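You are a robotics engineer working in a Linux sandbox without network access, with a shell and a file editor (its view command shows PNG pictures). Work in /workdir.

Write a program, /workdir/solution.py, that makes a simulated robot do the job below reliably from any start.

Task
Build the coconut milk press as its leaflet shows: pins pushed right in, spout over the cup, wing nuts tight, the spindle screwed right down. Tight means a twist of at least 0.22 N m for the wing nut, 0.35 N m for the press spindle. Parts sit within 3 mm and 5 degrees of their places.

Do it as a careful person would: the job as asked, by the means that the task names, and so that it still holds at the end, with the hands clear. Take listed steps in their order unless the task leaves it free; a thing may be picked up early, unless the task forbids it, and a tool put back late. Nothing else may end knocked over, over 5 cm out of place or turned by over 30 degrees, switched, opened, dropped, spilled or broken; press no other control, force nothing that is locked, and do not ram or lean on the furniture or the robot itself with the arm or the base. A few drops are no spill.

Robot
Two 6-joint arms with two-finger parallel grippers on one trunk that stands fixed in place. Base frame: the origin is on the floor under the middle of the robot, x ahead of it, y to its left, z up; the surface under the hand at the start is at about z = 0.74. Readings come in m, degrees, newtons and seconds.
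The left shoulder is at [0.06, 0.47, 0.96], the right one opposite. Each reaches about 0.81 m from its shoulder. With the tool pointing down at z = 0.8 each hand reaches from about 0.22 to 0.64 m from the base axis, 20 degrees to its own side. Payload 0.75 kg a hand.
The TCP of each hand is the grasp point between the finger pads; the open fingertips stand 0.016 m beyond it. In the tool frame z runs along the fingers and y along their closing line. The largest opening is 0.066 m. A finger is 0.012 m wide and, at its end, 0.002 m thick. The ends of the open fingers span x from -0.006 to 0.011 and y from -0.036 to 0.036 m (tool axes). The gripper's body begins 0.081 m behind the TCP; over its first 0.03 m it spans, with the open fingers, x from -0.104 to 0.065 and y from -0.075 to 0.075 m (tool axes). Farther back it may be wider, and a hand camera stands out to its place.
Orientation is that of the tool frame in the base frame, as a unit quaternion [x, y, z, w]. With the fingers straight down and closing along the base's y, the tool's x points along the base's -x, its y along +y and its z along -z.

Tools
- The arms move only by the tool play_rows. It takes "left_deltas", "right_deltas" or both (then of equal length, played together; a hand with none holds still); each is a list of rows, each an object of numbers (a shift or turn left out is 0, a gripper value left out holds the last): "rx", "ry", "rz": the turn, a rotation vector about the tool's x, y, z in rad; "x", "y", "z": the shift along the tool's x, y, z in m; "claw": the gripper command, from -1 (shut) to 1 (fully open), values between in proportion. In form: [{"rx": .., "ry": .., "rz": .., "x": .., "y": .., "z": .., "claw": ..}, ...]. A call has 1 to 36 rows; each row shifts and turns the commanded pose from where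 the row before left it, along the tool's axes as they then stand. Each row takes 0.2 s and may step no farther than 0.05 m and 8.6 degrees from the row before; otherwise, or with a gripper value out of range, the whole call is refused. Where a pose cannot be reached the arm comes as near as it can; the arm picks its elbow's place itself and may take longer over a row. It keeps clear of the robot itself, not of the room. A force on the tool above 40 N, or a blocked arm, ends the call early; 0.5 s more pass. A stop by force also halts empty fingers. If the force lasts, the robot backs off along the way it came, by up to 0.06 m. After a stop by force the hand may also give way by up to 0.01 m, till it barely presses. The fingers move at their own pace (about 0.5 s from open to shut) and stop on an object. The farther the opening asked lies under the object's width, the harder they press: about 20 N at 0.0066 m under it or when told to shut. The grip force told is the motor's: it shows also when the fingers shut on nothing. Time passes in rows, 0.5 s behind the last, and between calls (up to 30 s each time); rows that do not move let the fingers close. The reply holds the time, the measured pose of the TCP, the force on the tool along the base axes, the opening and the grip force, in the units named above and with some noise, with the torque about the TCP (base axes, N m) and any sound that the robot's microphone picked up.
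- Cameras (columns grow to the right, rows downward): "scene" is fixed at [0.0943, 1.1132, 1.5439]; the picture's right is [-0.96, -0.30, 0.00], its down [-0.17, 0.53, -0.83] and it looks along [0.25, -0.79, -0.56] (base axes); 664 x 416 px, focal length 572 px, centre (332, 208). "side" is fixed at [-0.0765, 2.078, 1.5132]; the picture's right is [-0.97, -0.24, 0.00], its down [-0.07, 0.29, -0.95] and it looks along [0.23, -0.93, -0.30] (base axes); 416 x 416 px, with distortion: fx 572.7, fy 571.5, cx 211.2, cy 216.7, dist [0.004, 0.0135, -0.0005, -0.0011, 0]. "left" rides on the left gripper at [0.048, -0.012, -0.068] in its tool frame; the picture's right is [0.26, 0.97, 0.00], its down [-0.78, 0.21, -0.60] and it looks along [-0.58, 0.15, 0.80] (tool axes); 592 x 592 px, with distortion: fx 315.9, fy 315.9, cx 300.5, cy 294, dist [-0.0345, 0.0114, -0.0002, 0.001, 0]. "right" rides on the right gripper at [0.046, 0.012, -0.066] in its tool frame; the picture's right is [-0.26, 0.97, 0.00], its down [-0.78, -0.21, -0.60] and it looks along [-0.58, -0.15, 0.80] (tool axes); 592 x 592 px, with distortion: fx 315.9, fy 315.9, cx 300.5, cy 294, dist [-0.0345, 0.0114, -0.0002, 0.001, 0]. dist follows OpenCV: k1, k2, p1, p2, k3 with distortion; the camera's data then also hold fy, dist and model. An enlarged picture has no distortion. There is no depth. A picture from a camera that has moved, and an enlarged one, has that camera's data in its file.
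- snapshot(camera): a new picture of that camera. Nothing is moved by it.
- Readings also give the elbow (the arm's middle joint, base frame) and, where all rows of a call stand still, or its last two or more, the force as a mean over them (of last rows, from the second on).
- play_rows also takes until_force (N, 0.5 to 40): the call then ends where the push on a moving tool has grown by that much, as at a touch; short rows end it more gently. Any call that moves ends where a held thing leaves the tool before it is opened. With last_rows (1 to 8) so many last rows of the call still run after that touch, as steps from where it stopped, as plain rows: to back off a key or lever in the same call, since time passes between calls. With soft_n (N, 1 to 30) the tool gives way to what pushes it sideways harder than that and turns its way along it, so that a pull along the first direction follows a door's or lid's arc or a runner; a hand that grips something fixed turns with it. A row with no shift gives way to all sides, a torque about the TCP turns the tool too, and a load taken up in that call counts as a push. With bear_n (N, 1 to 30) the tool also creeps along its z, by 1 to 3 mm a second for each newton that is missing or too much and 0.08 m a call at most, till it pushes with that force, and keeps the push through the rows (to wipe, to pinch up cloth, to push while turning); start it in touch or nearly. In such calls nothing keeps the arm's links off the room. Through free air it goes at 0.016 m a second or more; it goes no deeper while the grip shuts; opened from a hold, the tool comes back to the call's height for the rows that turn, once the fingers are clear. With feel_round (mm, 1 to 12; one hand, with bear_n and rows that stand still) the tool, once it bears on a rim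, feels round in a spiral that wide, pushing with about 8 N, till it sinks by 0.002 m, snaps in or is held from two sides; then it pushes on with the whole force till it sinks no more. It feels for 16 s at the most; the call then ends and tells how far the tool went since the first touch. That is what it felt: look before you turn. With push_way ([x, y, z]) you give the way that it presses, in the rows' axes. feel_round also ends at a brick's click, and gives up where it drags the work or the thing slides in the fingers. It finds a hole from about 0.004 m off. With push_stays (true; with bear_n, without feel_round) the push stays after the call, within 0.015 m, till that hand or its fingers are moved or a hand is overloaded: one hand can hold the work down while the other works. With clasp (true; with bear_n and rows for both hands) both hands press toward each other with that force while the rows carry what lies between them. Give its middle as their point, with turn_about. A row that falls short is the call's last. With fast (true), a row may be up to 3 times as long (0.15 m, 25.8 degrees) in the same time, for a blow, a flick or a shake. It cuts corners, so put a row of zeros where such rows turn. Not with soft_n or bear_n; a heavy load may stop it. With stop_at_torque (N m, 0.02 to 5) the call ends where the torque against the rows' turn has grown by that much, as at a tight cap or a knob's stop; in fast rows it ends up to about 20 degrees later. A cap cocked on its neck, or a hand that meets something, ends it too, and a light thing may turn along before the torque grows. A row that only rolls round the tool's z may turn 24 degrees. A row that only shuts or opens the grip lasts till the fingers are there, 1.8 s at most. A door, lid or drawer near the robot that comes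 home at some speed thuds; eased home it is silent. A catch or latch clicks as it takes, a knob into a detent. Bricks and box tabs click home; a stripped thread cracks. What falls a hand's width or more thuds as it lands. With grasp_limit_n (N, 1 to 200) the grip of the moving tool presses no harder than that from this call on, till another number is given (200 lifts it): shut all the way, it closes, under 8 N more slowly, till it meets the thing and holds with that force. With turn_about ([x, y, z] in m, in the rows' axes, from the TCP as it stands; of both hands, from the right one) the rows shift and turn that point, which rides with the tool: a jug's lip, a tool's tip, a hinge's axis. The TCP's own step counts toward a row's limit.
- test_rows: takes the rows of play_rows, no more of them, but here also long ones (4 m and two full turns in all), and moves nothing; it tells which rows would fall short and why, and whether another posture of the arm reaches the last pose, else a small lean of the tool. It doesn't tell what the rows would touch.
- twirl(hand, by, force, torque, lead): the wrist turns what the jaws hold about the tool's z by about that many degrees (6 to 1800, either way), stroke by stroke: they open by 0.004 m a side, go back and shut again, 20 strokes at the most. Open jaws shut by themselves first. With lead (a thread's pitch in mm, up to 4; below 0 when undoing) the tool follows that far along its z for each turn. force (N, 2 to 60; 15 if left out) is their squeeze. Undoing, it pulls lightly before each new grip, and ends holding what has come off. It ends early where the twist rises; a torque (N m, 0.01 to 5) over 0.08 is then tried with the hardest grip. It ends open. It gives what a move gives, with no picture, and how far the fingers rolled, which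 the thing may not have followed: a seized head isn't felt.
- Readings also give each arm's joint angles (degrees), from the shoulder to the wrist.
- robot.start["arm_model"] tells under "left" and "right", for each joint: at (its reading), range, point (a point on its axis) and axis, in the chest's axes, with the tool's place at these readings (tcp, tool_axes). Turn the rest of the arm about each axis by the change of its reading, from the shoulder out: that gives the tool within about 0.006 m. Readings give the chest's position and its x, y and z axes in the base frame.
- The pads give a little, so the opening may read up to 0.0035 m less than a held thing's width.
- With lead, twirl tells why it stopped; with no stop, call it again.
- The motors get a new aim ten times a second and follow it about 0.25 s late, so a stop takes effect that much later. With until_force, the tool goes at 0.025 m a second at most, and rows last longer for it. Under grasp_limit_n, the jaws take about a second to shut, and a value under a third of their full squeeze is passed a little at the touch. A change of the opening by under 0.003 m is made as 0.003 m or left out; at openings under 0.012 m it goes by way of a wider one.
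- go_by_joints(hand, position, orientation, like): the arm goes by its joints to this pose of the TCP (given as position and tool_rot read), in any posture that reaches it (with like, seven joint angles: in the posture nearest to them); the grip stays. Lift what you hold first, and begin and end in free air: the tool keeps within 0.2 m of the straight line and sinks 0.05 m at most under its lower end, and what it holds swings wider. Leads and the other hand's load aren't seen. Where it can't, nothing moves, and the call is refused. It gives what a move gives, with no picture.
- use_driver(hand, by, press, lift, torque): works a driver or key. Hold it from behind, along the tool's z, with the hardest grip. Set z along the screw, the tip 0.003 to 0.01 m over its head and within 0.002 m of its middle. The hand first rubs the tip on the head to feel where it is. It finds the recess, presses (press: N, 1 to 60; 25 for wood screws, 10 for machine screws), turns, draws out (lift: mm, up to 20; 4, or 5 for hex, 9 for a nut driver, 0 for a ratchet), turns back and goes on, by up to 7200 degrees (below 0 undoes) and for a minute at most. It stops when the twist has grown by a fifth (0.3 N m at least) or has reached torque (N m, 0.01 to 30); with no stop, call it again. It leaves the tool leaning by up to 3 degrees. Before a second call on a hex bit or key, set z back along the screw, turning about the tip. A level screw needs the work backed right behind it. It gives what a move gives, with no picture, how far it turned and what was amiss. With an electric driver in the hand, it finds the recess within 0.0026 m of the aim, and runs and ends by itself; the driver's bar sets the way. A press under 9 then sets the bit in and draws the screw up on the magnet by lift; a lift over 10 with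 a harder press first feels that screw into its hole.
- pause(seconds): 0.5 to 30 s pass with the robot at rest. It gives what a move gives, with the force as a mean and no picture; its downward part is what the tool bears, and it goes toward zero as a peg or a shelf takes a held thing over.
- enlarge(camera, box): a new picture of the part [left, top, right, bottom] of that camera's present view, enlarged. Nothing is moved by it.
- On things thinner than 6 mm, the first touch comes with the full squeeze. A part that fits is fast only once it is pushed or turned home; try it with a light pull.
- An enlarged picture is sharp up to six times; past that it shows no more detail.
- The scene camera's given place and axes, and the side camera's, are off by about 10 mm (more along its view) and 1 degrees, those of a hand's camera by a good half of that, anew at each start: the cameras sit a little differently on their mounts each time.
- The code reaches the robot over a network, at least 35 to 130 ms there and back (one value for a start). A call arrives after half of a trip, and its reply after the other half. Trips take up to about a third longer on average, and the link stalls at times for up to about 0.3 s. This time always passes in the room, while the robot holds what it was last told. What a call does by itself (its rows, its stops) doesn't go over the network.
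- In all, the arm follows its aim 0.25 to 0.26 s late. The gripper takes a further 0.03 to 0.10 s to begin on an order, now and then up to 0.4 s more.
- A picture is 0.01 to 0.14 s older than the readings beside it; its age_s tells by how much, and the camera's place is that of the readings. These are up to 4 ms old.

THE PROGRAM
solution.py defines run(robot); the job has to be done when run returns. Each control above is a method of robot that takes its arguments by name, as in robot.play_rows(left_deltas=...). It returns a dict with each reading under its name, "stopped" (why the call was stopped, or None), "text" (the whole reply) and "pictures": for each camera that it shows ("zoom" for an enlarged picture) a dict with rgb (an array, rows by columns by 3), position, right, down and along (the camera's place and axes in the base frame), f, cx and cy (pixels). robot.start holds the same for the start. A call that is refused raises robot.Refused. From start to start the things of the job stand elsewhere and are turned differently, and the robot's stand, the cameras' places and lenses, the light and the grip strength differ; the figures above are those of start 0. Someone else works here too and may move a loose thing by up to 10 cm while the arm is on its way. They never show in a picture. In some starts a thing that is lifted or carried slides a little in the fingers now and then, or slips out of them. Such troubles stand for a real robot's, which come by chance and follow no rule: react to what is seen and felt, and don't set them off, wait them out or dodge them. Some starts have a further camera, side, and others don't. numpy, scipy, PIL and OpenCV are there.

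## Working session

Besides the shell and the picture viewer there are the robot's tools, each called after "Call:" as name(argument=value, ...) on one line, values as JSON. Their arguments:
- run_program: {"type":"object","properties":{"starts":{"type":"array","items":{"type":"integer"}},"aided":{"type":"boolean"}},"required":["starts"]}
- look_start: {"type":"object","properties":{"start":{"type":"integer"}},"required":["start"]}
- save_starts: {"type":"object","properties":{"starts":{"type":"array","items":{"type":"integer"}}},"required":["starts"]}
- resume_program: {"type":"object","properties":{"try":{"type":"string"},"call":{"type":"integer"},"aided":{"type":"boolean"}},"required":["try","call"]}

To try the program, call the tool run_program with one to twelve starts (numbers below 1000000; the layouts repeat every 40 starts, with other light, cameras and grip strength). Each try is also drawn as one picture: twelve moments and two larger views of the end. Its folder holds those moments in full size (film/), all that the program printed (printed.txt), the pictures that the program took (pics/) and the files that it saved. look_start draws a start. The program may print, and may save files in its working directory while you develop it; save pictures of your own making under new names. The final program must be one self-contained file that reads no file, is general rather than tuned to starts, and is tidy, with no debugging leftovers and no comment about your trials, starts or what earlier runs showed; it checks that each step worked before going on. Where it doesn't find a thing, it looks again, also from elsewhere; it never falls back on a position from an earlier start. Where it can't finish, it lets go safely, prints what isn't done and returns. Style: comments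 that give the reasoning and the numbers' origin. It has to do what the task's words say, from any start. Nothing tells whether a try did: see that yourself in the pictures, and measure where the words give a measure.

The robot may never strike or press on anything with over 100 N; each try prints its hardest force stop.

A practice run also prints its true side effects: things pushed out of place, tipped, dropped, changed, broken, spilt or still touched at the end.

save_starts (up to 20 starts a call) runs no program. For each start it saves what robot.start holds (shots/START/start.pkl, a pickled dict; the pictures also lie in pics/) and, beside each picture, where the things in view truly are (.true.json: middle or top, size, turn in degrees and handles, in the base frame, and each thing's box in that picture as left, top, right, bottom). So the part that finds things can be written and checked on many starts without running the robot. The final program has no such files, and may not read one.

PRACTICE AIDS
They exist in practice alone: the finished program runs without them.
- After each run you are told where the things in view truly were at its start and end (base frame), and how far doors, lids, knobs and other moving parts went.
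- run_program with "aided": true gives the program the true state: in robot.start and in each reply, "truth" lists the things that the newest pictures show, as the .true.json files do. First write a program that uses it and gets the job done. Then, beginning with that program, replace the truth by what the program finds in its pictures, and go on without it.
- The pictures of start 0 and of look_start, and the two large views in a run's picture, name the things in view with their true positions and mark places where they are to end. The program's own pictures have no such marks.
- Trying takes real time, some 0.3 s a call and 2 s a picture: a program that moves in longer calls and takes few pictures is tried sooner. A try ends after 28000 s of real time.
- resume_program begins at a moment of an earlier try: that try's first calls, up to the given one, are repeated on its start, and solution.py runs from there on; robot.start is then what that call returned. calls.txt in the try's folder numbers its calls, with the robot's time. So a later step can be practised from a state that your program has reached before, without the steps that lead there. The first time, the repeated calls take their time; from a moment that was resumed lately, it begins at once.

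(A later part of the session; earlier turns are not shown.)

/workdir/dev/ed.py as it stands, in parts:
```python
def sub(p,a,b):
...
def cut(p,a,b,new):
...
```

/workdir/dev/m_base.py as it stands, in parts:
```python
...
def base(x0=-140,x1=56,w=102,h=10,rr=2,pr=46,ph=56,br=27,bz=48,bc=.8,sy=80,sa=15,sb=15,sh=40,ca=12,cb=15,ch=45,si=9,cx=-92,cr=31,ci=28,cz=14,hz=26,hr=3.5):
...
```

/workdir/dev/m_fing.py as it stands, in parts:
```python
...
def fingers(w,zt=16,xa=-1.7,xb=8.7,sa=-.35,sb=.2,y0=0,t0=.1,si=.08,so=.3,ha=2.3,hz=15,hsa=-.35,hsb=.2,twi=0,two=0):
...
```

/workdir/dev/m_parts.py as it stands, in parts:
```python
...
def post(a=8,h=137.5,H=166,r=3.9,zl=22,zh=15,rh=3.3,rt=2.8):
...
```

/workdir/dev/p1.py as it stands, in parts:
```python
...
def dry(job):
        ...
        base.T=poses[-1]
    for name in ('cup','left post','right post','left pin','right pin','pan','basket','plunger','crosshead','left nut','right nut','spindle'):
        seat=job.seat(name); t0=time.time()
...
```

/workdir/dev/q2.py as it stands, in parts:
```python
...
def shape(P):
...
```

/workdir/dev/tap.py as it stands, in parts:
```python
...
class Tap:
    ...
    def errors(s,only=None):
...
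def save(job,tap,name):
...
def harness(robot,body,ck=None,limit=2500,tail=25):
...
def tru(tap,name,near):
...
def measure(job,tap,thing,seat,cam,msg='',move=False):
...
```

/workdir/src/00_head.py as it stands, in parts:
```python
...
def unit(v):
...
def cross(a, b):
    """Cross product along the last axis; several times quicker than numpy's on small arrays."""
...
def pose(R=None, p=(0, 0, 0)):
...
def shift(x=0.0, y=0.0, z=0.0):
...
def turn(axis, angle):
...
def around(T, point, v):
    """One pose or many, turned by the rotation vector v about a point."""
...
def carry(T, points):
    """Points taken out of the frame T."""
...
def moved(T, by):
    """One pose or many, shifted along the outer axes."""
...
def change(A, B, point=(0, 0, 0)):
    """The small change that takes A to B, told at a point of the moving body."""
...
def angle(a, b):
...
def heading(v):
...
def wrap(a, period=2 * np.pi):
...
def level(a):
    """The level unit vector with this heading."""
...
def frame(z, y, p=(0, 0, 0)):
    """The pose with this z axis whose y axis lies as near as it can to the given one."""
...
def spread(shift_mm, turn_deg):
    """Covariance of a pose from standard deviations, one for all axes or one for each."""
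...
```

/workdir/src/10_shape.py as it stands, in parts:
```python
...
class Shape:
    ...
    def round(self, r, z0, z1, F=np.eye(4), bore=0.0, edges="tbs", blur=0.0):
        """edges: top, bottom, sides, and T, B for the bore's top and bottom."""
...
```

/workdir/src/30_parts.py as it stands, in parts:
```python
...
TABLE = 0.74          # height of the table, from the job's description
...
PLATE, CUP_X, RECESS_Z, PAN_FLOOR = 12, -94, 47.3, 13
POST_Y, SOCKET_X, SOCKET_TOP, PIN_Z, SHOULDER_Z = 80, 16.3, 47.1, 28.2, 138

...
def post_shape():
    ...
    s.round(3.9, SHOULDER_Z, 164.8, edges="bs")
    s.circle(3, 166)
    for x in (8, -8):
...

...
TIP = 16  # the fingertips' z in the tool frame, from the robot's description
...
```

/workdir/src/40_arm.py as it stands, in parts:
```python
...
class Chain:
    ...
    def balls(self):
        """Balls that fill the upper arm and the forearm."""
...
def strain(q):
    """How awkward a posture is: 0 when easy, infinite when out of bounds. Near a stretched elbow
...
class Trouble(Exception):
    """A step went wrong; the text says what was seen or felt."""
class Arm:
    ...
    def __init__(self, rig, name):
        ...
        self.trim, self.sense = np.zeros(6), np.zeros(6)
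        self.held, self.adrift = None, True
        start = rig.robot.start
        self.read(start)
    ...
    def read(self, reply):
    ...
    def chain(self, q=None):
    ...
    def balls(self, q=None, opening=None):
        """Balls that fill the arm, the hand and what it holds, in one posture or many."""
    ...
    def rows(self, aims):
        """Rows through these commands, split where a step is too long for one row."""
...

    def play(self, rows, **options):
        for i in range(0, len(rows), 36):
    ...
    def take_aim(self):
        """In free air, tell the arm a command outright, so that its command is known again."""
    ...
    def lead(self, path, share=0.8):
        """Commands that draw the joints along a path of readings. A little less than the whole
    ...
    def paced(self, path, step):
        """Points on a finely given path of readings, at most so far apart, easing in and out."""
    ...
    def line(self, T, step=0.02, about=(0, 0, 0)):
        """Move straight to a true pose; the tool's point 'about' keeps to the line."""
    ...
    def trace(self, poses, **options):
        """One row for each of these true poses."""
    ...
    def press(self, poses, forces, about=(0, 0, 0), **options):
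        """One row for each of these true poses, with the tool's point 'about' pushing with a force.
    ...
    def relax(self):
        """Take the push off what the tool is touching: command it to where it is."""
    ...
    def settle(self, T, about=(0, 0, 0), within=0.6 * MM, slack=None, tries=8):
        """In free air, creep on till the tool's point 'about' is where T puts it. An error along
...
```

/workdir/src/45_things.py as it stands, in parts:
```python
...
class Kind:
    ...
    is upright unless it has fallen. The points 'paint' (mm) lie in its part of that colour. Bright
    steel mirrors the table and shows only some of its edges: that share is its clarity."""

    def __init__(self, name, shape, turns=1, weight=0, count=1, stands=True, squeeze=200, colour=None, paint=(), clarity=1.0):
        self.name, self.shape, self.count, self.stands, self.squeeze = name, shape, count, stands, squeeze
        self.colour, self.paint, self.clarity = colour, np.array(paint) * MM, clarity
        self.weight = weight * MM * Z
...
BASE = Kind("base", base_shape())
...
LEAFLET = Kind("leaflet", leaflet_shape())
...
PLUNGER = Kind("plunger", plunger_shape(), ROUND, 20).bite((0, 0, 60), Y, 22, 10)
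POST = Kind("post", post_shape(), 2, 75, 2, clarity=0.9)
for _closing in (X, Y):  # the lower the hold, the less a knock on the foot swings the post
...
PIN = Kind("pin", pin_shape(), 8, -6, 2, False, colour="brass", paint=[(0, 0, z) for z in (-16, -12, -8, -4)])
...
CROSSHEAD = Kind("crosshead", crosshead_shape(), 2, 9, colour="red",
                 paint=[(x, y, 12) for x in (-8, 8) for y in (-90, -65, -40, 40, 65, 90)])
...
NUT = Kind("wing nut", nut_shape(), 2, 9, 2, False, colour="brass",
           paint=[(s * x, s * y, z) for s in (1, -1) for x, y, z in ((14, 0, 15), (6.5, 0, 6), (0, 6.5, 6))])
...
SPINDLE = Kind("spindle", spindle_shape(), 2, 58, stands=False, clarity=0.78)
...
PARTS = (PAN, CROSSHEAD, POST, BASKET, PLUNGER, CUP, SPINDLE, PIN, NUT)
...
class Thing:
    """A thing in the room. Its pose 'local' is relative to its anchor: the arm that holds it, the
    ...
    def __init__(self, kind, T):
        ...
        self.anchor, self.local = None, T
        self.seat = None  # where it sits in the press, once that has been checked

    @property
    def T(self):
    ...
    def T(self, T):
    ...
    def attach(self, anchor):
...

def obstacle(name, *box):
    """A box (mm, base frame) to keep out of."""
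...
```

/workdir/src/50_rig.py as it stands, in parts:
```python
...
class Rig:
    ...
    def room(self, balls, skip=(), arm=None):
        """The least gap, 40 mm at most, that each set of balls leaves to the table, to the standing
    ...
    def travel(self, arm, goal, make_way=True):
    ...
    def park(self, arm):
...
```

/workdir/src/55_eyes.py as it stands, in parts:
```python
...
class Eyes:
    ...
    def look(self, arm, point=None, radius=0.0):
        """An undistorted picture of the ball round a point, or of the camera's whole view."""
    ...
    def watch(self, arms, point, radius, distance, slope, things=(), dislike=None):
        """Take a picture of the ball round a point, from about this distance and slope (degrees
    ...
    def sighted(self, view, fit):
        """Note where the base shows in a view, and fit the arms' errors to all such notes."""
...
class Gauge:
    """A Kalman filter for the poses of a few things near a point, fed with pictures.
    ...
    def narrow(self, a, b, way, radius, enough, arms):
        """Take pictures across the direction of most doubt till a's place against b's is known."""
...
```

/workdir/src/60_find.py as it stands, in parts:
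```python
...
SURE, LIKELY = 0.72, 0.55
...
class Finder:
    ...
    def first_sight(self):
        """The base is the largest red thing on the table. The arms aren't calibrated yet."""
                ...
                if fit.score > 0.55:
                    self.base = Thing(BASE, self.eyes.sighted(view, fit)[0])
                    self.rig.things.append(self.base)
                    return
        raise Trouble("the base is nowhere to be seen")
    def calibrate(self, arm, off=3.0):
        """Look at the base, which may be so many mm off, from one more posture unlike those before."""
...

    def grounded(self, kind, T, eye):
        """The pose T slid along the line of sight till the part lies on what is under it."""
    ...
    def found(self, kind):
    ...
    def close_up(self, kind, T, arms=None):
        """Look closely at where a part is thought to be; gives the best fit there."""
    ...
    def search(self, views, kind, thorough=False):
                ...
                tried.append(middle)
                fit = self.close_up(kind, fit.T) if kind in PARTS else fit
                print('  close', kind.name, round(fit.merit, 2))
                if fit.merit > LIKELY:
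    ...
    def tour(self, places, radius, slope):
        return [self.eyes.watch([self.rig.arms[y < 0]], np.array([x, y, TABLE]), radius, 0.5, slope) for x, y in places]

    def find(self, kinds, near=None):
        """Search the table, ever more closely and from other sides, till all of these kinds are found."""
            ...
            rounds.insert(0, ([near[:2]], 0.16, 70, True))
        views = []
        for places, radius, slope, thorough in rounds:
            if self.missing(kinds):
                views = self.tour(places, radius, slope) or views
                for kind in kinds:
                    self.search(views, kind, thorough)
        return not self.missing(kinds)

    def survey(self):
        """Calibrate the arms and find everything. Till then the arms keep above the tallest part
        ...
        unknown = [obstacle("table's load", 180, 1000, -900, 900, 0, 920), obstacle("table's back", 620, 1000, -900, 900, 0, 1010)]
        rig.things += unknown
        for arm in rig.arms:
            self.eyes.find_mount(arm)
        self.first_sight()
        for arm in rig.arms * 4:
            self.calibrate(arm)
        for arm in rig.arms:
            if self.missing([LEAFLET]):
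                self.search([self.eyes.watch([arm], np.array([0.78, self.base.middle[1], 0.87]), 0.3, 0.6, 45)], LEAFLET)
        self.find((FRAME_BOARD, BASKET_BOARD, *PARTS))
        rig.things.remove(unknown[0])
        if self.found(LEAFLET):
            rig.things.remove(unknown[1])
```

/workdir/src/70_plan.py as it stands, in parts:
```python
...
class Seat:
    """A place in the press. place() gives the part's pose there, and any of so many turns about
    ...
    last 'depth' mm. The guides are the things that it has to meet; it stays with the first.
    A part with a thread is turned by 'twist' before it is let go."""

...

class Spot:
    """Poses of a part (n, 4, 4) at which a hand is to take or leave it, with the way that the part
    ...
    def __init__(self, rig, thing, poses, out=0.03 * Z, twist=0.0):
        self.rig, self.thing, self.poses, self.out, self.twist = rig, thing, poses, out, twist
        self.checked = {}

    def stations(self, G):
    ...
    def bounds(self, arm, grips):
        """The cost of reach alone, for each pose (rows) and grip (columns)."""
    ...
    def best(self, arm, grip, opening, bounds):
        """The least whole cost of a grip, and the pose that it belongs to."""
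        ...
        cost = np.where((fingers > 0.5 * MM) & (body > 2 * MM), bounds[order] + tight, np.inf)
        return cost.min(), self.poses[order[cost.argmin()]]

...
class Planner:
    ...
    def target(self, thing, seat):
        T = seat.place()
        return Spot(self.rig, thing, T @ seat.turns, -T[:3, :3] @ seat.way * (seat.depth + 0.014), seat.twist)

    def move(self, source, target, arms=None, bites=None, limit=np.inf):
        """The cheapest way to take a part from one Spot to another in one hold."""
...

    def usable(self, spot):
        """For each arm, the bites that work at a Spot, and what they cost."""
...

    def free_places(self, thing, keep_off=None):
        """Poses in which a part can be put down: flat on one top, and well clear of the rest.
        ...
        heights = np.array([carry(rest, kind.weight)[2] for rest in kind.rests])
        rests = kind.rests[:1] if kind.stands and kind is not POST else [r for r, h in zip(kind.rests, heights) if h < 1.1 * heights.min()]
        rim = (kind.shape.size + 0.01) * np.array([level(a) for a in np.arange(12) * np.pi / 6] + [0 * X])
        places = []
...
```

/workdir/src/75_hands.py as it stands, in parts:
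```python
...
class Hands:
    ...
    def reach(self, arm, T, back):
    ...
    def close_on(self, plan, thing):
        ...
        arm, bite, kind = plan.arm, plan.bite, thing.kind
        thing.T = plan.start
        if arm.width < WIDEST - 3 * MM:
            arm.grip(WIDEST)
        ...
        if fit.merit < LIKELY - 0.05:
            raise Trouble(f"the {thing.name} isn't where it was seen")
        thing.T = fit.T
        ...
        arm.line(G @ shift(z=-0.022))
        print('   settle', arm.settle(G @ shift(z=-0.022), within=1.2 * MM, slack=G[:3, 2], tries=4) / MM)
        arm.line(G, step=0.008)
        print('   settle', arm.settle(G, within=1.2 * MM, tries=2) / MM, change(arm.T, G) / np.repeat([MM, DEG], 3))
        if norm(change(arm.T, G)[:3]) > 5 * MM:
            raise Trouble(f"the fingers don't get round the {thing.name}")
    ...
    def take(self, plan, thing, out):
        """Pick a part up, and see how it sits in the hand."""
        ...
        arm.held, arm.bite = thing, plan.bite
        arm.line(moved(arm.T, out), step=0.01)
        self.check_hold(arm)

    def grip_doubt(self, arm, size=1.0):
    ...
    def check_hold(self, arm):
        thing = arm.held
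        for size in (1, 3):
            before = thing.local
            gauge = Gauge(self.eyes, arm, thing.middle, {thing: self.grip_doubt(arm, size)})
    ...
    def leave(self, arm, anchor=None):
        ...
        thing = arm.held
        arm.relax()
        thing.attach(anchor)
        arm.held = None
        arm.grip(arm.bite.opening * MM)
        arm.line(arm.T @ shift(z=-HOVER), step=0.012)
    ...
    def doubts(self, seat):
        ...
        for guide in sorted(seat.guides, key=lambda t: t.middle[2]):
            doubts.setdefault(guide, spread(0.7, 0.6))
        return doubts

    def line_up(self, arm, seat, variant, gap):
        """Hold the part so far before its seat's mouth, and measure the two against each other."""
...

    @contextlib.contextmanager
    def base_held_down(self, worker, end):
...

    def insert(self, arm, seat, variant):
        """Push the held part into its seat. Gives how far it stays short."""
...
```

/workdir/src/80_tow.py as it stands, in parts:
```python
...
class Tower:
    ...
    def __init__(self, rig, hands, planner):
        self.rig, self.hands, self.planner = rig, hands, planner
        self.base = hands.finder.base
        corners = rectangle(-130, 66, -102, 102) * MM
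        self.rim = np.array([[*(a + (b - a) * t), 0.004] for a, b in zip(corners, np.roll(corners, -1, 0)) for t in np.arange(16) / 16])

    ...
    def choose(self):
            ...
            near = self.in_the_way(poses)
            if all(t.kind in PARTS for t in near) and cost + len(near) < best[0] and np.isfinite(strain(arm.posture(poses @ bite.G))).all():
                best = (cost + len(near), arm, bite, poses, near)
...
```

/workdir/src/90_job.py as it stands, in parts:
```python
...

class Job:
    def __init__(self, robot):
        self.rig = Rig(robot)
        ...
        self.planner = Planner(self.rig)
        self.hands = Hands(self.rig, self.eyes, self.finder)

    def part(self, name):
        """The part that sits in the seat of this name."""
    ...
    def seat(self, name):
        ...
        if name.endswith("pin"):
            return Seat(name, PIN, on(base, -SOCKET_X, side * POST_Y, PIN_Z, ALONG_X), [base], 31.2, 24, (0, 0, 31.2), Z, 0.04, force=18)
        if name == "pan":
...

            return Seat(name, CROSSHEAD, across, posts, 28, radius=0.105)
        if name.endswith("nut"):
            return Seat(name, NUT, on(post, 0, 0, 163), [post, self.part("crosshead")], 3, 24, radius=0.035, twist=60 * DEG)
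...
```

```bash
cd /workdir; cp -r src /tmp/src_bak1; cat > /tmp/e.py <<'E'
import sys; sys.path.append('/workdir/dev')
from ed import *
sub('30_parts.py','POST_Y, SOCKET_X, SOCKET_TOP, PIN_Z, SHOULDER_Z = 80, 16.3, 47.1, 28.2, 138','POST_Y, SOCKET_X, SOCKET_TOP, PIN_Z, SHOULDER_Z, STUD_TOP = 80, 16.3, 47.1, 28.2, 138, 166')
sub('30_parts.py','s.circle(3, 166)','s.circle(3, STUD_TOP)')
sub('40_arm.py','''    def play(self, rows, **options):''','''    def roll(self, to, step=23 * DEG):
        """Rows that turn the last joint alone; those may be three times as long as others."""
        by, n = to - self.aim[5], int(abs(to - self.aim[5]) / step) + 1
        self.aim = np.r_[self.aim[:5], to]
        return [{"rz": float(by / n)}] * n

    def play(self, rows, **options):''')
sub('45_things.py','''    steel mirrors the table and shows only some of its edges: that share is its clarity."""

    def __init__(self, name, shape, turns=1, weight=0, count=1, stands=True, squeeze=200, colour=None, paint=(), clarity=1.0):
''','''    steel mirrors the table and shows only some of its edges: that share is its clarity. play is
    how loosely it sits in the press (mm, degrees)."""

    def __init__(self, name, shape, turns=1, weight=0, count=1, stands=True, squeeze=200, colour=None, paint=(),
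                 clarity=1.0, play=(0.7, 0.6)):
''')
sub('45_things.py','self.colour, self.paint, self.clarity = colour, np.array(paint) * MM, clarity','self.colour, self.paint, self.clarity, self.play = colour, np.array(paint) * MM, clarity, play')
sub('45_things.py','2, 75, 2, clarity=0.9)','2, 75, 2, clarity=0.9, play=((1, 1, 0.4), (1, 1, 1.5)))')
sub('45_things.py','''        self.seat = None  # where it sits in the press, once that has been checked
''','''        self.seat = None  # the name of its place in the press, once it is there
''')
sub('45_things.py','''def obstacle(name''','''class Lost(Trouble):
    """A thing isn't where it was thought to be."""

    def __init__(self, thing):
        super().__init__(f"the {thing.name} isn't where it was seen")
        self.thing = thing


def obstacle(name''')

# planner
cut('70_plan.py','    A part with a thread is turned','class Spot','''    It is pushed with 'force' (N) at most, and wriggled in circles of 'wriggle' mm if it sticks.
    A part with a thread is turned by 'twist' before it is let go."""

    def __init__(self, name, kind, place, guides, depth, turns=None, tip=(0, 0, 0), way=-Z, radius=0.05,
                 force=6.0, wriggle=1.0, twist=0.0):
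        self.name, self.kind, self.place, self.guides = name, kind, place, guides
        self.depth, self.tip, self.way, self.radius = depth * MM, np.array(tip) * MM, way, radius
        self.force, self.wriggle, self.twist = force, wriggle * MM, twist
        self.turns = kind.symmetries if turns is None else np.array([turn(Z, 2 * np.pi * k / turns) for k in range(turns)])

    @property
    def inward(self):
        return self.place()[:3, :3] @ self.way

    def variant(self, T):
        """The allowed turn that comes nearest to the pose T."""
        return min(self.turns, key=lambda S: norm(change(self.place() @ S, T)[3:]))

    def short(self, thing):
        """How far a part still has to go."""
        return (carry(self.place(), self.tip) - carry(thing.T, self.tip)) @ self.inward


''')
sub('70_plan.py','''        self.checked = {}
''','')
sub('70_plan.py','''        T = seat.place()
        return Spot(self.rig, thing, T @ seat.turns, -T[:3, :3] @ seat.way * (seat.depth + 0.014), seat.twist)''','''        return Spot(self.rig, thing, seat.place() @ seat.turns, -seat.inward * (seat.depth + 0.014), seat.twist)''')
sub('70_plan.py','''    def usable(self, spot):''','''    def onward(self, arm, spot, extra=0.0):
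        """The best of a Spot's poses for the part that an arm holds already; None if none will do."""
        grip = inv(arm.held.local)
        return spot.best(arm, grip, arm.bite.opening, spot.bounds(arm, grip[None])[:, 0] + extra)[1]

    def aside(self, arm):
        """A pose in which a held part can be put down: one that it rests in, or else as it hangs."""
        thing = arm.held
        hanging = pose(thing.T[:3, :3])
        for rests in (None, [moved(hanging, -carry(hanging, thing.shape.corners)[:, 2].min() * Z)]):
            poses = np.array([T @ S for T, S in zip(self.free_places(thing, rests=rests), itertools.cycle(thing.kind.symmetries))])
            if len(poses):
                extra = norm(poses[:, :3, 3] - thing.T[:3, 3], axis=1) + (poses @ inv(thing.local))[:, 2, 2]
                if (T := self.onward(arm, Spot(self.rig, thing, poses), extra)) is not None:
                    return T
        raise Trouble(f"there is no room to put the {thing.name} down")

    def usable(self, spot):''')
sub('70_plan.py','return cost.min(), self.poses[order[cost.argmin()]]','return cost.min(), self.poses[order[cost.argmin()]] if np.isfinite(cost.min()) else None')
sub('70_plan.py','def free_places(self, thing, keep_off=None):','def free_places(self, thing, keep_off=None, rests=None):')
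sub('70_plan.py','''        rests = kind.rests[:1] if kind.stands and kind is not POST else [r for r, h in zip(kind.rests, heights) if h < 1.1 * heights.min()]
''','''        if not rests:
            rests = kind.rests[:1] if kind.stands and kind is not POST else [r for r, h in zip(kind.rests, heights) if h < 1.1 * heights.min()]
''')

# hands
sub('75_hands.py','''raise Trouble(f"the {thing.name} isn't where it was seen")''','raise Lost(thing)')
sub('75_hands.py','''        print('   settle', arm.settle(G @ shift(z=-0.022), within=1.2 * MM, slack=G[:3, 2], tries=4) / MM)
''','''        arm.settle(G @ shift(z=-0.022), within=1.2 * MM, slack=G[:3, 2], tries=4)
''')
sub('75_hands.py','''        print('   settle', arm.settle(G, within=1.2 * MM, tries=2) / MM, change(arm.T, G) / np.repeat([MM, DEG], 3))
''','''        arm.settle(G, within=1.2 * MM, tries=2)
''')
sub('75_hands.py','''        arm.line(moved(arm.T, out), step=0.01)
        self.check_hold(arm)
''','''        if out.any():
            arm.line(moved(arm.T, out), step=0.01)
            self.check_hold(arm)
''')
sub('75_hands.py','''        thing = arm.held
        for size in (1, 3):
''','''        """Measure how a part sits in the hand, which it may have slid in."""
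        thing = arm.held
        for size in (1, 3, 7):
''')
sub('75_hands.py','doubts.setdefault(guide, spread(0.7, 0.6))','doubts.setdefault(guide, spread(*guide.kind.play))')
cut('75_hands.py','    def line_up(','    @contextlib','''    def line_up(self, arm, seat):
        """Measure a held part and its seat against each other."""
        thing, way = arm.held, seat.inward
        point = carry(thing.T, seat.tip) + (seat.short(thing) - seat.depth) / 2 * way
        gauge = Gauge(self.eyes, arm, point, {**self.doubts(seat), thing: self.grip_doubt(arm)})
        gauge.take(self.eyes.look(arm, (point + thing.middle) / 2, max(seat.radius, 0.7 * thing.shape.size)))
        for guide in seat.guides if seat.kind is CROSSHEAD else seat.guides[:1]:
            enough = 0.7 * MM if seat.kind is CROSSHEAD else 0.35 * MM
            doubt = gauge.narrow(thing, guide, way, seat.radius, enough, [self.rig.other(arm)])
            print('   lined up, doubt %.2f' % (doubt / MM), change(thing.T, seat.place() @ seat.variant(thing.T), seat.tip) / np.repeat([MM, DEG], 3))
            if gauge.scores[thing] < 0.45:
                raise Trouble(f"the {thing.name} doesn't show in the hand")
            if doubt > enough + 0.85 * MM:
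                raise Lost(self.finder.base)

''')
cut('75_hands.py','    def insert(',None,'''    def hook(self, arm, seat, goal):
        """The posts lean in their sockets by up to 3 mm at the top, each its own way. So the crosshead
        goes onto one stud first, tilted, and draws that along till the other hole is over its stud."""
        local, holes = arm.held.local, np.array([POST_Y * Y, -POST_Y * Y]) * MM
        tops = sorted((carry(post.T, STUD_TOP * MM * Z) for post in seat.guides), key=lambda top: norm(top - carry(goal, holes[0])))
        print('   studs apart %.1f' % (norm(tops[0] - tops[1]) / MM))

        def over(T, i, height):
            return moved(T, tops[i] + height * MM * Z - carry(T, holes[i])) @ inv(local)

        tilted = goal @ turn(X, -3 * DEG)  # the second hole stands 8.4 mm higher than the first
        for i, height, lowered in ((0, 2.5, tilted), (1, 3.4, goal)):
            arm.line(over(tilted, i, height), step=5 * MM)
            arm.settle(over(tilted, i, height), carry(local, holes[i]), slack=Z, tries=8 - 4 * i)
            arm.line(over(lowered, i, -5), step=1.5 * MM)

    def insert(self, arm, seat, goal):
        """Push the held part into its seat. Gives how far it stays short."""
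        thing, way = arm.held, seat.inward
        tip, across = carry(thing.local, seat.tip), frame(way, goal[:3, 1])[:3, :2].T

        def tool(short, aside=np.zeros(2)):
            return moved(goal, aside @ across - short * way) @ inv(thing.local)

        if seat.kind is CROSSHEAD:
            self.hook(arm, seat, goal)
        elif seat.short(thing) > seat.depth:
            arm.line(tool(seat.depth + 2.5 * MM), about=tip)
            arm.settle(tool(seat.depth + 2.5 * MM), tip, slack=way)
            arm.line(tool(max(seat.depth - 7 * MM, -2 * MM)), step=2.5 * MM)
        # A pin is a push fit: at the end it gets a little more force than it slid with.
        force, firm, aside, stalls = 0.0, 10.0 * (seat.kind is PIN), np.zeros(2), 0
        short = min(seat.short(thing) + 3 * MM, seat.depth)
        for _ in range(40):
            before, short = short, seat.short(thing)
            off = across @ change(thing.T, goal, seat.tip)[:3]
            print('      F %.0f short %.1f' % (force, short / MM), off / MM, arm.force)
            inside, moving = short < max(seat.depth - 4.5 * MM, 1.5 * MM), before - short > 0.8 * MM
            home = short < (2 * MM if force >= 3 and not moving else 1.2 * MM)
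            if stalls == 2 or home and force >= firm:
                break
            if inside and moving and not force and not firm and short > 2 * MM:
                arm.line(tool(-2 * MM), step=4 * MM)
                continue
            if firm and short > 2.5 * MM:
                firm = min(force + 2.5, seat.force)
            if not moving or not force or home:
                most = seat.force if inside else min(seat.force, 11)  # on a rim, more would only shove the base
                stalls += force >= most
                force = min(force + 1 + seat.force / 15, most)
            # On the rim it is steered back to the middle; a wriggle helps it over chamfers and friction.
            aside = aside * 0.5 if inside else np.clip(aside + 0.6 * off, -2.5 * MM, 2.5 * MM)
            radius = (seat.wriggle if force > 2 else MM) + stalls * MM
            circle = [] if moving or home else [radius * level(a)[:2] for a in np.arange(6) * np.pi / 3]
            poses = [tool(short - 2 * MM, aside + step) for step in (*circle, 0, 0)]
            arm.press(poses, [force * way] * len(poses), tip)
        return short

    def start_thread(self, arm, seat, goal):
        """Turn a nut or the spindle a little under a light push. Once its thread has caught, it
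        doesn't follow the hand up."""
        tip = carry(arm.held.local, seat.tip)
        poses = [around(goal, goal[:3, 3], -Z * a) @ inv(arm.held.local) for a in np.linspace(0, seat.twist, 13)]
        arm.press(poses, [-3 * Z] * len(poses), tip)
        low = arm.T
        arm.trace([moved(low, up * MM * Z) for up in (3, 6, 9)])
        rise = change(low, arm.T, tip)[2]
        print('   thread: short %.1f rise %.1f' % ((carry(low, tip) - goal[:3, 3])[2] / MM, rise / MM), arm.force)
        if rise < 4 * MM:
            arm.trace([low])
        return rise < 4 * MM

    def fit(self, arm, seat, end):
        """Bring the held part to its seat, where it is to have about the pose 'end', and put it in.
        A pin that has been started is pushed on from where it is, never drawn out again."""
        thing, variant = arm.held, seat.variant(end)

        def before():
            return moved(seat.place() @ variant, -seat.inward * (seat.depth + 0.008)) @ inv(thing.local)

        def started():
            off = change(thing.T, seat.place(), seat.tip)[:3]
            return seat.kind is PIN and norm(cross(off, seat.inward)) < 4 * MM and seat.short(thing) < seat.depth - 12 * MM

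        if not started():
            self.reach(arm, before(), -0.006 * seat.inward)
        for _ in range(3):
            self.line_up(arm, seat)
            goal = seat.place() @ variant
            with self.base_held_down(arm, goal @ inv(thing.local)) if seat.kind is PIN else contextlib.nullcontext():
                done = False
                try:
                    short = self.insert(arm, seat, goal)
                    done = self.start_thread(arm, seat, goal) if seat.twist else short < 2.5 * MM or started()
                finally:
                    if not done and not started():
                        arm.line(moved(arm.T, seat.inward * (seat.short(thing) - seat.depth - 0.008)), step=5 * MM)
            if done:
                return
            arm.line(before(), step=5 * MM, about=carry(thing.local, seat.tip))
        raise Trouble(f"the {thing.name} doesn't go into its place")

    def back_off(self, arm):
        """After a mishap, get the hand into free air: upward with a part, else back along the fingers."""
        if self.rig.room(arm.balls()) < 0.015:
            arm.relax()
            if not arm.held:
                arm.grip(arm.width + 0.012)
            arm.line(moved(arm.T, 0.03 * Z) if arm.held else arm.T @ shift(z=-0.035), step=0.008)

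    def inspect(self, thing, seat):
        """Look at a part in its seat. Gives how far it is off, as a shift (mm) and a turn (degrees)."""
        for doubt in (spread(1.5, 1.5), spread(7, 8)):
            gauge = Gauge(self.eyes, None, thing.middle, {**self.doubts(seat), thing: doubt})
            gauge.narrow(thing, seat.guides[0], 0 * Z, max(seat.radius, thing.shape.size + 0.01), 0.6 * MM, self.rig.arms)
            off = change(seat.place() @ seat.variant(thing.T), thing.T, thing.shape.middle)
            if len(seat.turns) > 2:  # it may be turned any way about its own axis
                off[3:] = cross(seat.place()[:3, 2], thing.T[:3, 2])
            print('   inspect', thing.name, 'score %.2f' % gauge.scores[thing], off / np.repeat([MM, DEG], 3))
            if gauge.scores[thing] > LIKELY - 0.05:
                return norm(off[:3]) / MM, norm(off[3:]) / DEG
        raise Lost(thing)
''')
E
python /tmp/e.py
cat > src/85_screw.py <<'E'


# ---------------------------------------------------------------- running threads down

class Thread:
    """A threaded part, in mm: its pitch, its height over the crosshead's underside when it is home,
    the height of its wings and the axis square to them, the opening that clears its hub, and how
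    far past the wings' middle the fingertips go. torque is the least that counts as tight (N m)."""

    def __init__(self, pitch, home, wings, across, opening, past, torque):
        self.pitch, self.home, self.wings, self.opening, self.past = (v * MM for v in (pitch, home, wings, opening, past))
        self.across, self.torque = across, torque


THREADS = {NUT: Thread(1.25, 16, 17, Y, 27, 8, 0.22), SPINDLE: Thread(3, -14.4, 77, X, 40, 12, 0.35)}


class Fork:
    """Turns a wing nut or the spindle with the half-open fingers standing between its wings: the
    wrist rolls on, lifts clear, rolls back and comes down half a turn behind. Nothing is gripped,
    so the tool may lean, and a few mm off the middle do no harm."""

    END = 120 * DEG   # of a stroke; farther round, the case on the gripper's back nears the forearm
    FREE = 51 * DEG   # from midway between the wings till a finger meets one

    def __init__(self, hands, thing, seat):
        self.hands, self.rig, self.thing, self.seat = hands, hands.rig, thing, seat
        self.thread, self.crosshead = THREADS[thing.kind], seat.guides[-1]
        self.friction = [0.12]  # twists read at the wrist while the thread runs free
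        self.arm = self.lean = None

    def posture(self, raised):
        """Readings with the fingers midway between the wings, or raised clear above them."""
        arm, thread = self.arm, self.thread
        centre = carry(self.thing.T, thread.wings * Z) + raised * (thread.past + 0.014 + thread.opening / 2 * np.sin(self.lean)) * Z
        out = unit((centre - arm.shoulder) * [1, 1, 0])
        q = arm.posture(frame(out * np.sin(self.lean) - Z * np.cos(self.lean), cross(Z, out), centre) @ shift(z=thread.past - TIP * MM))
        q[5] = 0
        q[5] = wrap(heading(arm.chain(q).T[:3, 1]) - heading(self.thing.T[:3, :3] @ thread.across) + 35 * DEG, np.pi) - 35 * DEG
        return q

    def come(self):
        """Choose the arm and the least lean that leave room to reach, and go there."""
        options = []
        for self.arm, self.lean in itertools.product(self.rig.arms, np.arange(0, 31, 2.5) * DEG):
            sweep = np.array([[*self.posture(raised)[:5], roll] for raised in (1, 0) for roll in np.linspace(-self.END, self.END, 9)])
            options.append((strain(sweep).max() + (self.lean / (14 * DEG)) ** 2, self.arm, self.lean, sweep))
        cost, self.arm, self.lean, sweep = min(options, key=lambda o: o[0])
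        print('   fork', self.arm.name, 'lean %.0f cost %.2f' % (self.lean / DEG, cost))
        if not np.isfinite(cost):
            raise Trouble(f"no hand reaches over the {self.thing.name}")
        other = self.rig.other(self.arm)
        if self.rig.room(self.arm.balls(sweep), self.rig.things, other).min() < MARGIN:
            self.rig.park(other)
        self.arm.grip(self.thread.opening)
        self.rig.travel(self.arm, self.posture(1))

    def gap(self):
        """Look down at the part: how far it still has to go."""
        thing = self.thing
        for doubt in (spread((1, 1, 1.2), (1, 1, 10)), spread(2.5, (2, 2, 45))):
            gauge = Gauge(self.hands.eyes, self.arm, thing.middle, {**self.hands.doubts(self.seat), thing: doubt})
            gauge.take(self.hands.eyes.look(self.arm, thing.middle, thing.shape.size + 0.015))
            if gauge.scores[thing] > LIKELY:
                return carry(inv(self.crosshead.T), thing.T[:3, 3])[2] - self.thread.home
        raise Lost(thing)

    def twist(self):
        return -self.arm.moment @ self.arm.T[:3, 2]

    def tighten(self):
        """Creep on to twice the torque that counts as tight, for the wrist's reading is good only to
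        0.1 N m. The seats give: each degree adds about 0.025 N m."""
        arm, goal, step = self.arm, 2 * self.thread.torque + np.median(self.friction), 3 * DEG
        while arm.aim[5] < self.END + 35 * DEG:
            arm.play(arm.roll(arm.aim[5] + step) + [{}])
            print('      roll %.0f twist %.2f' % (arm.q[5] / DEG, self.twist()))
            if self.twist() > goal:
                return True
            step = np.clip((goal - self.twist()) / 0.03, 2, 8) * DEG
        return False

    def stroke(self, slowly):
        """Turn the part by up to half a turn. Tells whether it has come tight."""
        arm, thing, low, tight = self.arm, self.thing, self.posture(0), False
        arm.play(arm.roll(low[5]) + arm.rows(arm.lead(arm.paced(np.linspace([*arm.q[:5], low[5]], low, 8), 0.01))))
        miss = change(arm.T, arm.chain(low).T)[:3]
        if miss[2] > -5 * MM:  # else a finger stands on a wing
            try:
                arm.play(arm.roll(self.END, (8 if slowly else 23) * DEG), stop_at_torque=0.12)
                self.friction.append(self.twist())
            except Trouble as trouble:
                if "torque" not in str(trouble):
                    raise
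                tight = self.tighten()
            ahead = heading(thing.T[:3, :3] @ self.thread.across) - heading(arm.T[:3, 1]) - self.FREE
            thing.T = moved(thing.T, -self.thread.pitch * (ahead % np.pi) / (2 * np.pi) * Z) @ turn(Z, -ahead)
        print('      stroke', miss / MM, 'twist %.2f' % self.friction[-1])
        back = arm.q[5] - 15 * DEG
        arm.play(arm.roll(back) + arm.rows(arm.lead(arm.paced(np.linspace([*arm.q[:5], back], [*self.posture(1)[:5], back], 8), 0.015))))
        if arm.adrift:
            arm.take_aim()
        return tight

    def drive(self):
        """Run the part down and tighten it."""
        self.come()
        pitch, gaps = self.thread.pitch, [self.gap()]
        for _ in range(60):
            tight = self.stroke(slowly=gaps[-1] < pitch / 2 + 1.2 * MM)
            gaps.append(self.gap())
            print('   gap %.1f' % (gaps[-1] / MM))
            if tight and gaps[-1] < 2.5 * MM:
                return
            if tight:
                raise Trouble(f"the {self.thing.name} binds {gaps[-1] / MM:.0f} mm before its seat")
            if len(gaps) > 8 and gaps[-9] - gaps[-1] < 1.5 * pitch:
                self.thing.seat = None
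                break
        raise Trouble(f"the {self.thing.name} turns without going down")
E
cat > /tmp/e.py <<'E'
import sys; sys.path.append('/workdir/dev')
from ed import *
sub('90_job.py','''class Job:
    def __init__(self, robot):''','''# The leaflet's steps in their order; before them the base is brought within reach.
STEPS = ("cup", "left post", "right post", "left pin", "right pin", "pan", "basket", "plunger", "crosshead",
         "left nut", "right nut", "spindle")


class Stuck(Exception):
    """The job can't be finished."""


class Job:
    def __init__(self, robot):''')
sub('90_job.py','''        self.hands = Hands(self.rig, self.eyes, self.finder)
''','''        self.hands = Hands(self.rig, self.eyes, self.finder)
        self.done = []
''')
sub('90_job.py','Z, 0.04, force=18)','Z, 0.04, force=25)')
sub('90_job.py','posts, 28, radius=0.105)','posts, STUD_TOP - SHOULDER_Z, radius=0.105, wriggle=3.5)')
cut('90_job.py','        if name.endswith("nut"):',None,'''        crosshead = self.part("crosshead")
        # Both threads start a few mm inside their mouths, and catch within the first 30 degrees.
        if name.endswith("nut"):
            return Seat(name, NUT, on(post, 0, 0, STUD_TOP - 3.5), [post, crosshead], 3.5, 24, radius=0.035, wriggle=2.5, twist=60 * DEG)
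        return Seat(name, SPINDLE, on(crosshead, 0, 0, 22), [crosshead], 4, 24, twist=60 * DEG)

    def put_aside(self, arm, T):
        """Put the held part down at the pose T, and see how it has come to lie."""
        thing = arm.held
        self.hands.put_down(arm, T)
        self.rig.things.remove(thing)
        try:
            fit = self.finder.close_up(thing.kind, thing.T)
        finally:
            self.rig.things.append(thing)
        print('   put down %.2f' % fit.merit, change(thing.T, fit.T) / np.repeat([MM, DEG], 3))
        if fit.merit < LIKELY:
            raise Lost(thing)
        thing.T = fit.T

    def tow(self):
        tower = Tower(self.rig, self.hands, self.planner)
        for _ in range(5):
            if arm := self.holder():
                self.put_aside(arm, self.planner.aside(arm))
            arm, bite, poses, near = tower.choose()
            print('tow', tower.awkwardness(self.finder.base.T), arm and (arm.name, bite.centre, poses[-1][:2, 3], tower.awkwardness(poses[-1]), [t.name for t in near]))
            if not arm:
                return
            if near:
                thing, source = near[0], self.planner.source(near[0])
                plan = self.planner.detour(source, keep_off=lambda p: norm(poses[:, :2, 3] - p[:2], axis=1).min() < 0.18 + thing.shape.size)
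                if not plan.arm:
                    tower.fixed.append(thing)
                    continue
                self.hands.take(plan, thing, source.out)
                self.put_aside(plan.arm, plan.end)
            else:
                tower.pull(arm, bite, poses)
                self.finder.relocate(arm)

    def holder(self):
        return next((arm for arm in self.rig.arms if arm.held), None)

    def fetch(self, seat):
        """Get a part for a seat into a hand that can put it in. Gives the arm and the part's pose there."""
        planner = self.planner
        for _ in range(4):
            if arm := self.holder():
                end = planner.onward(arm, planner.target(arm.held, seat)) if arm.held.kind is seat.kind else None
                if end is not None and arm.bite.penalty < 1.5:
                    return arm, end
                self.put_aside(arm, planner.aside(arm))
            if all(t.seat for t in self.finder.found(seat.kind)):
                self.finder.find([seat.kind])
            loose = [t for t in self.finder.found(seat.kind) if not t.seat]
            if not loose:
                raise Stuck(f"no loose {seat.kind.name} is to be seen")
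            # One that went in only part of the way comes first.
            begun = [t for t in loose if t.anchor]
            sources = [Spot(self.rig, t, t.T @ t.kind.symmetries, -seat.inward * (seat.depth + 0.014) * (t.kind is not PIN)) for t in begun]
            t0 = time.time()
            options = [(planner.move(source, planner.target(source.thing, seat)), source) for source in sources or map(planner.source, loose)]
            plan, source = min(options, key=lambda o: o[0].cost)
            print(seat.name, 'plan %.2f' % plan.cost, plan.arm and (plan.arm.name, plan.bite.centre / MM, round(angle(plan.start[:3, :3] @ plan.bite.G[:3, 2], -Z) / DEG), round(angle(plan.end[:3, :3] @ plan.bite.G[:3, 2], -Z) / DEG)), '%.1fs' % (time.time() - t0))
            if plan.cost > 3 and not begun:
                detour = planner.detour(source, planner.target(source.thing, seat))
                print('   detour %.2f' % detour.cost, detour.arm and (detour.arm.name, detour.end[:3, 3], detour.end[2, :3]), '%.1fs' % (time.time() - t0))
                if detour.cost + 1.5 < plan.cost:
                    self.hands.take(detour, source.thing, source.out)
                    self.put_aside(detour.arm, detour.end)
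                    continue
            if not plan.arm:
                raise Stuck(f"no hold takes the {seat.kind.name} to its place")
            self.hands.take(plan, source.thing, source.out)
            return plan.arm, plan.end
        raise Trouble(f"the {seat.kind.name} doesn't come to lie within reach")

    def sits(self, name):
        """Whether a part is within the job's 3 mm and 5 degrees of its place; a pin has to be right in."""
        thing, seat = self.part(name), self.seat(name)
        off, turned_by = self.hands.inspect(thing, seat)
        return off < 2.8 and turned_by < 4.5 and (thing.kind is not PIN or seat.short(thing) < 1.3 * MM)

    def step(self, name):
        seat = self.seat(name)
        if not self.part(name):
            arm, end = self.fetch(seat)
            thing = arm.held
            self.hands.fit(arm, seat, end)
            thing.seat = name
            self.hands.leave(arm, seat.guides[0])
        thing = self.part(name)
        if seat.twist:
            Fork(self.hands, thing, seat).drive()
        elif not self.sits(name) and not self.sits(name):  # a second look, before it is taken out again
            thing.seat = None
            raise Trouble(f"the {thing.name} doesn't sit right")
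        self.done.append(name)

    def recover(self, trouble):
        """Get the hands free, and find out where things are now."""
        lost = [trouble.thing] if isinstance(trouble, Lost) else []
        for arm in self.rig.arms:
            if arm.held and arm.width < 0.8 * MM:  # the fingers have shut on nothing
                lost.append(arm.held)
                arm.held.attach(None)
                self.rig.things.remove(arm.held)
                arm.held = None
            elif arm.tried and not lost:  # next time, holds unlike this one come first
                for bite in arm.tried[0].bites:
                    bite.penalty += 0.8 * (norm(change(bite.G, arm.tried[1].G)[3:]) < 25 * DEG)
            arm.tried = None
            self.hands.back_off(arm)
        for thing in lost:
            self.finder.find_again(thing)
        if arm := self.holder():
            try:
                self.hands.check_hold(arm)
            except Trouble:
                self.put_aside(arm, self.planner.aside(arm))

    def insist(self, action, *arguments, tries=6):
        """Try something till it works, recovering after each mishap."""
        trouble = None
        for _ in range(tries):
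            try:
                if trouble:
                    self.recover(trouble)
                return action(*arguments)
            except Trouble as caught:
                trouble = caught
                print(f"Trouble: {trouble}.")
        raise Stuck(trouble)

    def build(self):
        self.insist(self.finder.survey, tries=3)
        with contextlib.suppress(Stuck):  # the arms may reach the base where it is, if awkwardly
            self.insist(self.tow, tries=4)
        for name in STEPS:
            self.insist(self.step, name)

    def clear_hands(self):
        """Put down what is still held, and take both arms out of the way."""
        for arm in self.rig.arms:
            with contextlib.suppress(Trouble):
                self.hands.back_off(arm)
                if arm.held:
                    self.hands.put_down(arm, self.planner.aside(arm))
            with contextlib.suppress(Trouble):
                self.rig.park(arm)


def run(robot):
    job = Job(robot)
    try:
        job.build()
    except Stuck as reason:
        print(f"Giving up: {reason}.")
    job.clear_hands()
    undone = [name for name in STEPS if name not in job.done]
    print(f"Not done: {', '.join(undone)}." if undone else "The press is built.")
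''')
sub('40_arm.py','''        self.held, self.adrift = None, True
''','''        self.adrift = True  # its command isn't known exactly
        self.held = self.bite = self.tried = None  # what it holds and how; the kind and bite last tried
''')
sub('75_hands.py','''        thing.T = plan.start
''','''        thing.T, arm.tried = plan.start, (kind, bite)
''')
sub('75_hands.py','''        arm.held = None
        arm.grip(arm.bite''','''        arm.held = arm.tried = None
        arm.grip(arm.bite''')
sub('80_tow.py','''        self.base = hands.finder.base
''','''        self.base = hands.finder.base
        self.fixed = []  # parts that no hold gets out of the way
''')
sub('80_tow.py','if all(t.kind in PARTS for t in near) and','if all(t.kind in PARTS and t not in self.fixed for t in near) and')
sub('80_tow.py','''        arm.relax()
        base.T =''','''        arm.relax()
        arm.tried = None
        base.T =''')
sub('60_find.py','''                    self.base = Thing(BASE, self.eyes.sighted(view, fit)[0])
                    self.rig.things.append(self.base)
''','''                    if not self.base:
                        self.base = Thing(BASE, fit.T)
                        self.rig.things.append(self.base)
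                    self.base.T = self.eyes.sighted(view, fit)[0]
''')
sub('60_find.py','''    def grounded(self''','''    def relocate(self, arm):
        """Find the base where it has been moved to."""
        self.eyes.spell += 1
        if not (self.calibrate(arm, 10) or self.calibrate(self.rig.other(arm), 35)):
            self.first_sight()
        for arm in self.rig.other(arm), arm:
            self.calibrate(arm)

    def grounded(self''')
sub('60_find.py','''    def survey(self):''','''    def find_again(self, thing):
        """Look for a thing that has been moved or dropped, first round where it was."""
        if thing is self.base:
            return self.relocate(next(arm for arm in self.rig.arms if not arm.held))
        if thing in self.rig.things:
            self.rig.things.remove(thing)
        self.find([thing.kind], thing.middle)

    def survey(self):''')
sub('60_find.py','''        return [self.eyes.watch([self.rig.arms[y < 0]], np.array([x, y, TABLE]), radius, 0.5, slope) for x, y in places]
''','''        views = []
        for x, y in places:
            with contextlib.suppress(Trouble):  # the other places' pictures overlap this one's
                views.append(self.eyes.watch([self.rig.arms[int(y < 0)]], np.array([x, y, TABLE]), radius, 0.5, slope))
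        return views
''')
sub('60_find.py','''                fit = self.close_up(kind, fit.T) if kind in PARTS else fit
''','''                with contextlib.suppress(Trouble):  # with no closer look, the one from afar has to do
                    fit = self.close_up(kind, fit.T) if kind in PARTS else fit
''')
sub('60_find.py','''        rig.things += unknown
        for arm in rig.arms:''','''        rig.things += unknown
        try:
            self.look_round()
        finally:
            rig.things.remove(unknown[0])
            if self.found(LEAFLET):
                rig.things.remove(unknown[1])

    def look_round(self):
        rig = self.rig
        for arm in rig.arms:''')
sub('60_find.py','''        rig.things.remove(unknown[0])
        if self.found(LEAFLET):
            rig.things.remove(unknown[1])
''','') if 0 else None
s=open('/workdir/src/60_find.py').read(); i=s.rindex('        rig.things.remove(unknown[0])'); open('/workdir/src/60_find.py','w').write(s[:i])
E
python /tmp/e.py; tail -32 src/60_find.py
cat > solution.py <<'E'
import sys; sys.path.append('/workdir/dev')
from tap import *
def body(job,tap):
    for n in ('left nut','right nut','spindle'):
        if n=='spindle':
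            seat=job.seat(n); arm,end=job.fetch(seat); save(job,tap,'spheld'); thing=arm.held
            job.hands.fit(arm,seat,end); save(job,tap,'spfit')
            measure(job,tap,thing,seat,job.rig.other(arm),'fit',True)
            thing.seat=n; job.hands.leave(arm,seat.guides[0]); save(job,tap,'spleft')
        job.insist(job.step,n,tries=2); t=job.part(n); print(tap.errors(only=t.name),tru(tap,t.name,t.middle)); save(job,tap,n.replace(' ',''))
    job.clear_hands()
def run(robot): harness(robot,body,'/workdir/runs/029_start5/ck_k11.pkl',tail=3)
E
```

```text
    def find_again(self, thing):
        """Look for a thing that has been moved or dropped, first round where it was."""
        if thing is self.base:
            return self.relocate(next(arm for arm in self.rig.arms if not arm.held))
        if thing in self.rig.things:
            self.rig.things.remove(thing)
        self.find([thing.kind], thing.middle)

    def survey(self):
        """Calibrate the arms and find everything. Till then the arms keep above the tallest part
        (a post on its board) and above the leaflet, which stands at the back."""
        rig = self.rig
        unknown = [obstacle("table's load", 180, 1000, -900, 900, 0, 920), obstacle("table's back", 620, 1000, -900, 900, 0, 1010)]
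        rig.things += unknown
        try:
            self.look_round()
        finally:
            rig.things.remove(unknown[0])
            if self.found(LEAFLET):
                rig.things.remove(unknown[1])

    def look_round(self):
        rig = self.rig
        for arm in rig.arms:
            self.eyes.find_mount(arm)
        self.first_sight()
        for arm in rig.arms * 4:
            self.calibrate(arm)
        for arm in rig.arms:
            if self.missing([LEAFLET]):
                self.search([self.eyes.watch([arm], np.array([0.78, self.base.middle[1], 0.87]), 0.3, 0.6, 45)], LEAFLET)
        self.find((FRAME_BOARD, BASKET_BOARD, *PARTS))
```

Call:
resume_program(try="029_start5", call=582, aided=true)

```text
start 5: the program ran to its end; ended at 1189 s after 97 calls; force stops 0; side effects: none; picture: runs/031_start5/film.png
truly, at the start (base frame, m): press base middle [0.492, -0.052, 0.768], turned -96.0 degrees; white milk cup middle [0.542, 0.278, 0.767], turned -159.0 degrees; drip pan middle [0.404, 0.172, 0.763], turned -83.0 degrees; press basket middle [0.462, 0.386, 0.777], turned 94.0 degrees; press plunger middle [0.627, 0.154, 0.784], turned 14.0 degrees; press post middle [0.58, -0.283, 0.831], turned -105.0 degrees; locking pin middle [0.349, -0.2, 0.755], turned -22.0 degrees; press post middle [0.564, -0.341, 0.831], turned -105.0 degrees; locking pin middle [0.376, -0.291, 0.755], turned -105.0 degrees; press crosshead middle [0.471, -0.342, 0.761], turned -105.0 degrees; wing nut middle [0.316, -0.391, 0.756], turned 179.0 degrees; wing nut middle [0.389, -0.425, 0.756], turned -7.0 degrees; press spindle middle [0.599, -0.484, 0.754], turned -156.0 degrees; press frame board middle [0.461, -0.339,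 0.765], turned -105.0 degrees; press basket board middle [0.456, 0.229, 0.744], turned -83.0 degrees
truly, at the end (base frame, m): press base middle [0.35, -0.027, 0.768], turned -100.0 degrees; white milk cup middle [0.289, -0.018, 0.771], turned 175.0 degrees; drip pan middle [0.368, -0.03, 0.803], turned -100.0 degrees; press basket middle [0.38, -0.033, 0.832], turned -111.0 degrees; press plunger middle [0.38, -0.033, 0.837], turned 33.0 degrees; press post middle [0.368, -0.112, 0.835], turned -100.0 degrees; locking pin middle [0.356, -0.11, 0.768], turned -100.0 degrees; press post middle [0.395, 0.046, 0.835], turned -101.0 degrees; locking pin middle [0.384, 0.048, 0.768], turned -101.0 degrees; press crosshead middle [0.381, -0.033, 0.903], turned 80.0 degrees; wing nut middle [0.368, -0.111, 0.92], turned 159.0 degrees; wing nut middle [0.395, 0.046, 0.917], turned 72.0 degrees; press spindle middle [0.599, -0.484, 0.754], turned -156.0 degrees; press frame board middle [0.461, -0.339, 0.765], turned -105.0 degrees; press basket board middle [0.456, 0.229, 0.744], turned -83.0 degrees
    raise Stuck(trouble)
tap.Stuck: the right arm stopped: stopped in row 3 (right hand): the held thing left the tool; the commanded pose is now the measured one
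== checkpoint end call 679 t 198
```

```bash
cd /workdir; grep -v '^     doubt\|^      v' runs/031_start5/log.txt
```

```text
   fork left lean 2 cost 0.09
      roll 90 twist 0.08
      roll 98 twist 0.38
      roll 104 twist 0.46
      roll 106 twist 0.54
      roll 108 twist 0.60
      stroke [-0.55  0.28 -0.88] twist 0.12
   gap 0.3
base [-3.6, 0.7, 0.2]; wing nut [-3.4, 1.3, 0.0]; wing nut [0.3, -2.9, 4.4] {'centre': [0.395, 0.046, 0.917], 'yaw': 72.0, 'tilt': 0, 'foot_top_z': [0.906, 0.929]}
== checkpoint leftnut call 595 t 51
right nut plan 0.22 ('right', array([ 0.,  0., 19.]), 10, 80) 0.1s
   v2 hover 0.81 [-2.34  1.98 -5.33  0.55 -0.11 -0.93]
   width 40.3 of 41.5 [ 0.27  1.28  0.86  0.21 -0.04  0.57]
   lined up, doubt 0.24 [ 0.83  2.37 -8.86  0.68  0.18  1.02]
      F 0 short -0.1 [-0.35 -0.25] [1.  0.3 1.8]
   thread: short -1.6 rise 0.8 [ 1.5  0.5 -9.1]
   fork right lean 0 cost 0.00
      stroke [ 0.09 -2.54 -2.43] twist 0.08
   gap 5.7
      stroke [ 0.55 -2.58 -1.49] twist 0.08
   gap 6.8
      stroke [ 0.99 -2.72 -2.22] twist 0.13
   gap 8.2
      stroke [-0.08 -2.38 -2.21] twist 0.06
   gap 8.1
      stroke [-0.06 -2.48 -1.24] twist 0.12
   gap 7.6
      stroke [ 1.4  -2.19 -1.8 ] twist 0.14
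   gap 7.3
      stroke [ 0.72 -2.13 -1.79] twist 0.15
   gap 6.6
      stroke [ 0.21 -1.3  -2.74] twist 0.15
   gap 6.0
      stroke [ 0.04 -1.24 -2.1 ] twist 0.13
   gap 5.3
Trouble: the wing nut turns without going down.
right nut plan 0.01 ('right', array([ 0.,  0., 19.]), 1, 4) 0.0s
   v16 hover 0.74 [-0.01 -0.2  -0.37  0.    0.47 -0.26]
   width 40.3 of 41.5 [-0.45  0.15  1.34 -0.13  0.11  0.01]
Trouble: the right arm stopped: stopped in row 3 (right hand): the held thing left the tool; the commanded pose is now the measured one.
Traceback (most recent call last):
  File "/workdir/dev/tap.py", line 68, in harness
    try: body(job,tap)
         ~~~~^^^^^^^^^
  File "solution.py", line 10, in body
    job.insist(job.step,n,tries=2); t=job.part(n); print(tap.errors(only=t.name),tru(tap,t.name,t.middle)); save(job,tap,n.replace(' ',''))
    ~~~~~~~~~~^^^^^^^^^^^^^^^^^^^^
  File "/workdir/src/90_job.py", line 188, in insist
    raise Stuck(trouble)
tap.Stuck: the right arm stopped: stopped in row 3 (right hand): the held thing left the tool; the commanded pose is now the measured one
== checkpoint end call 679 t 198
```

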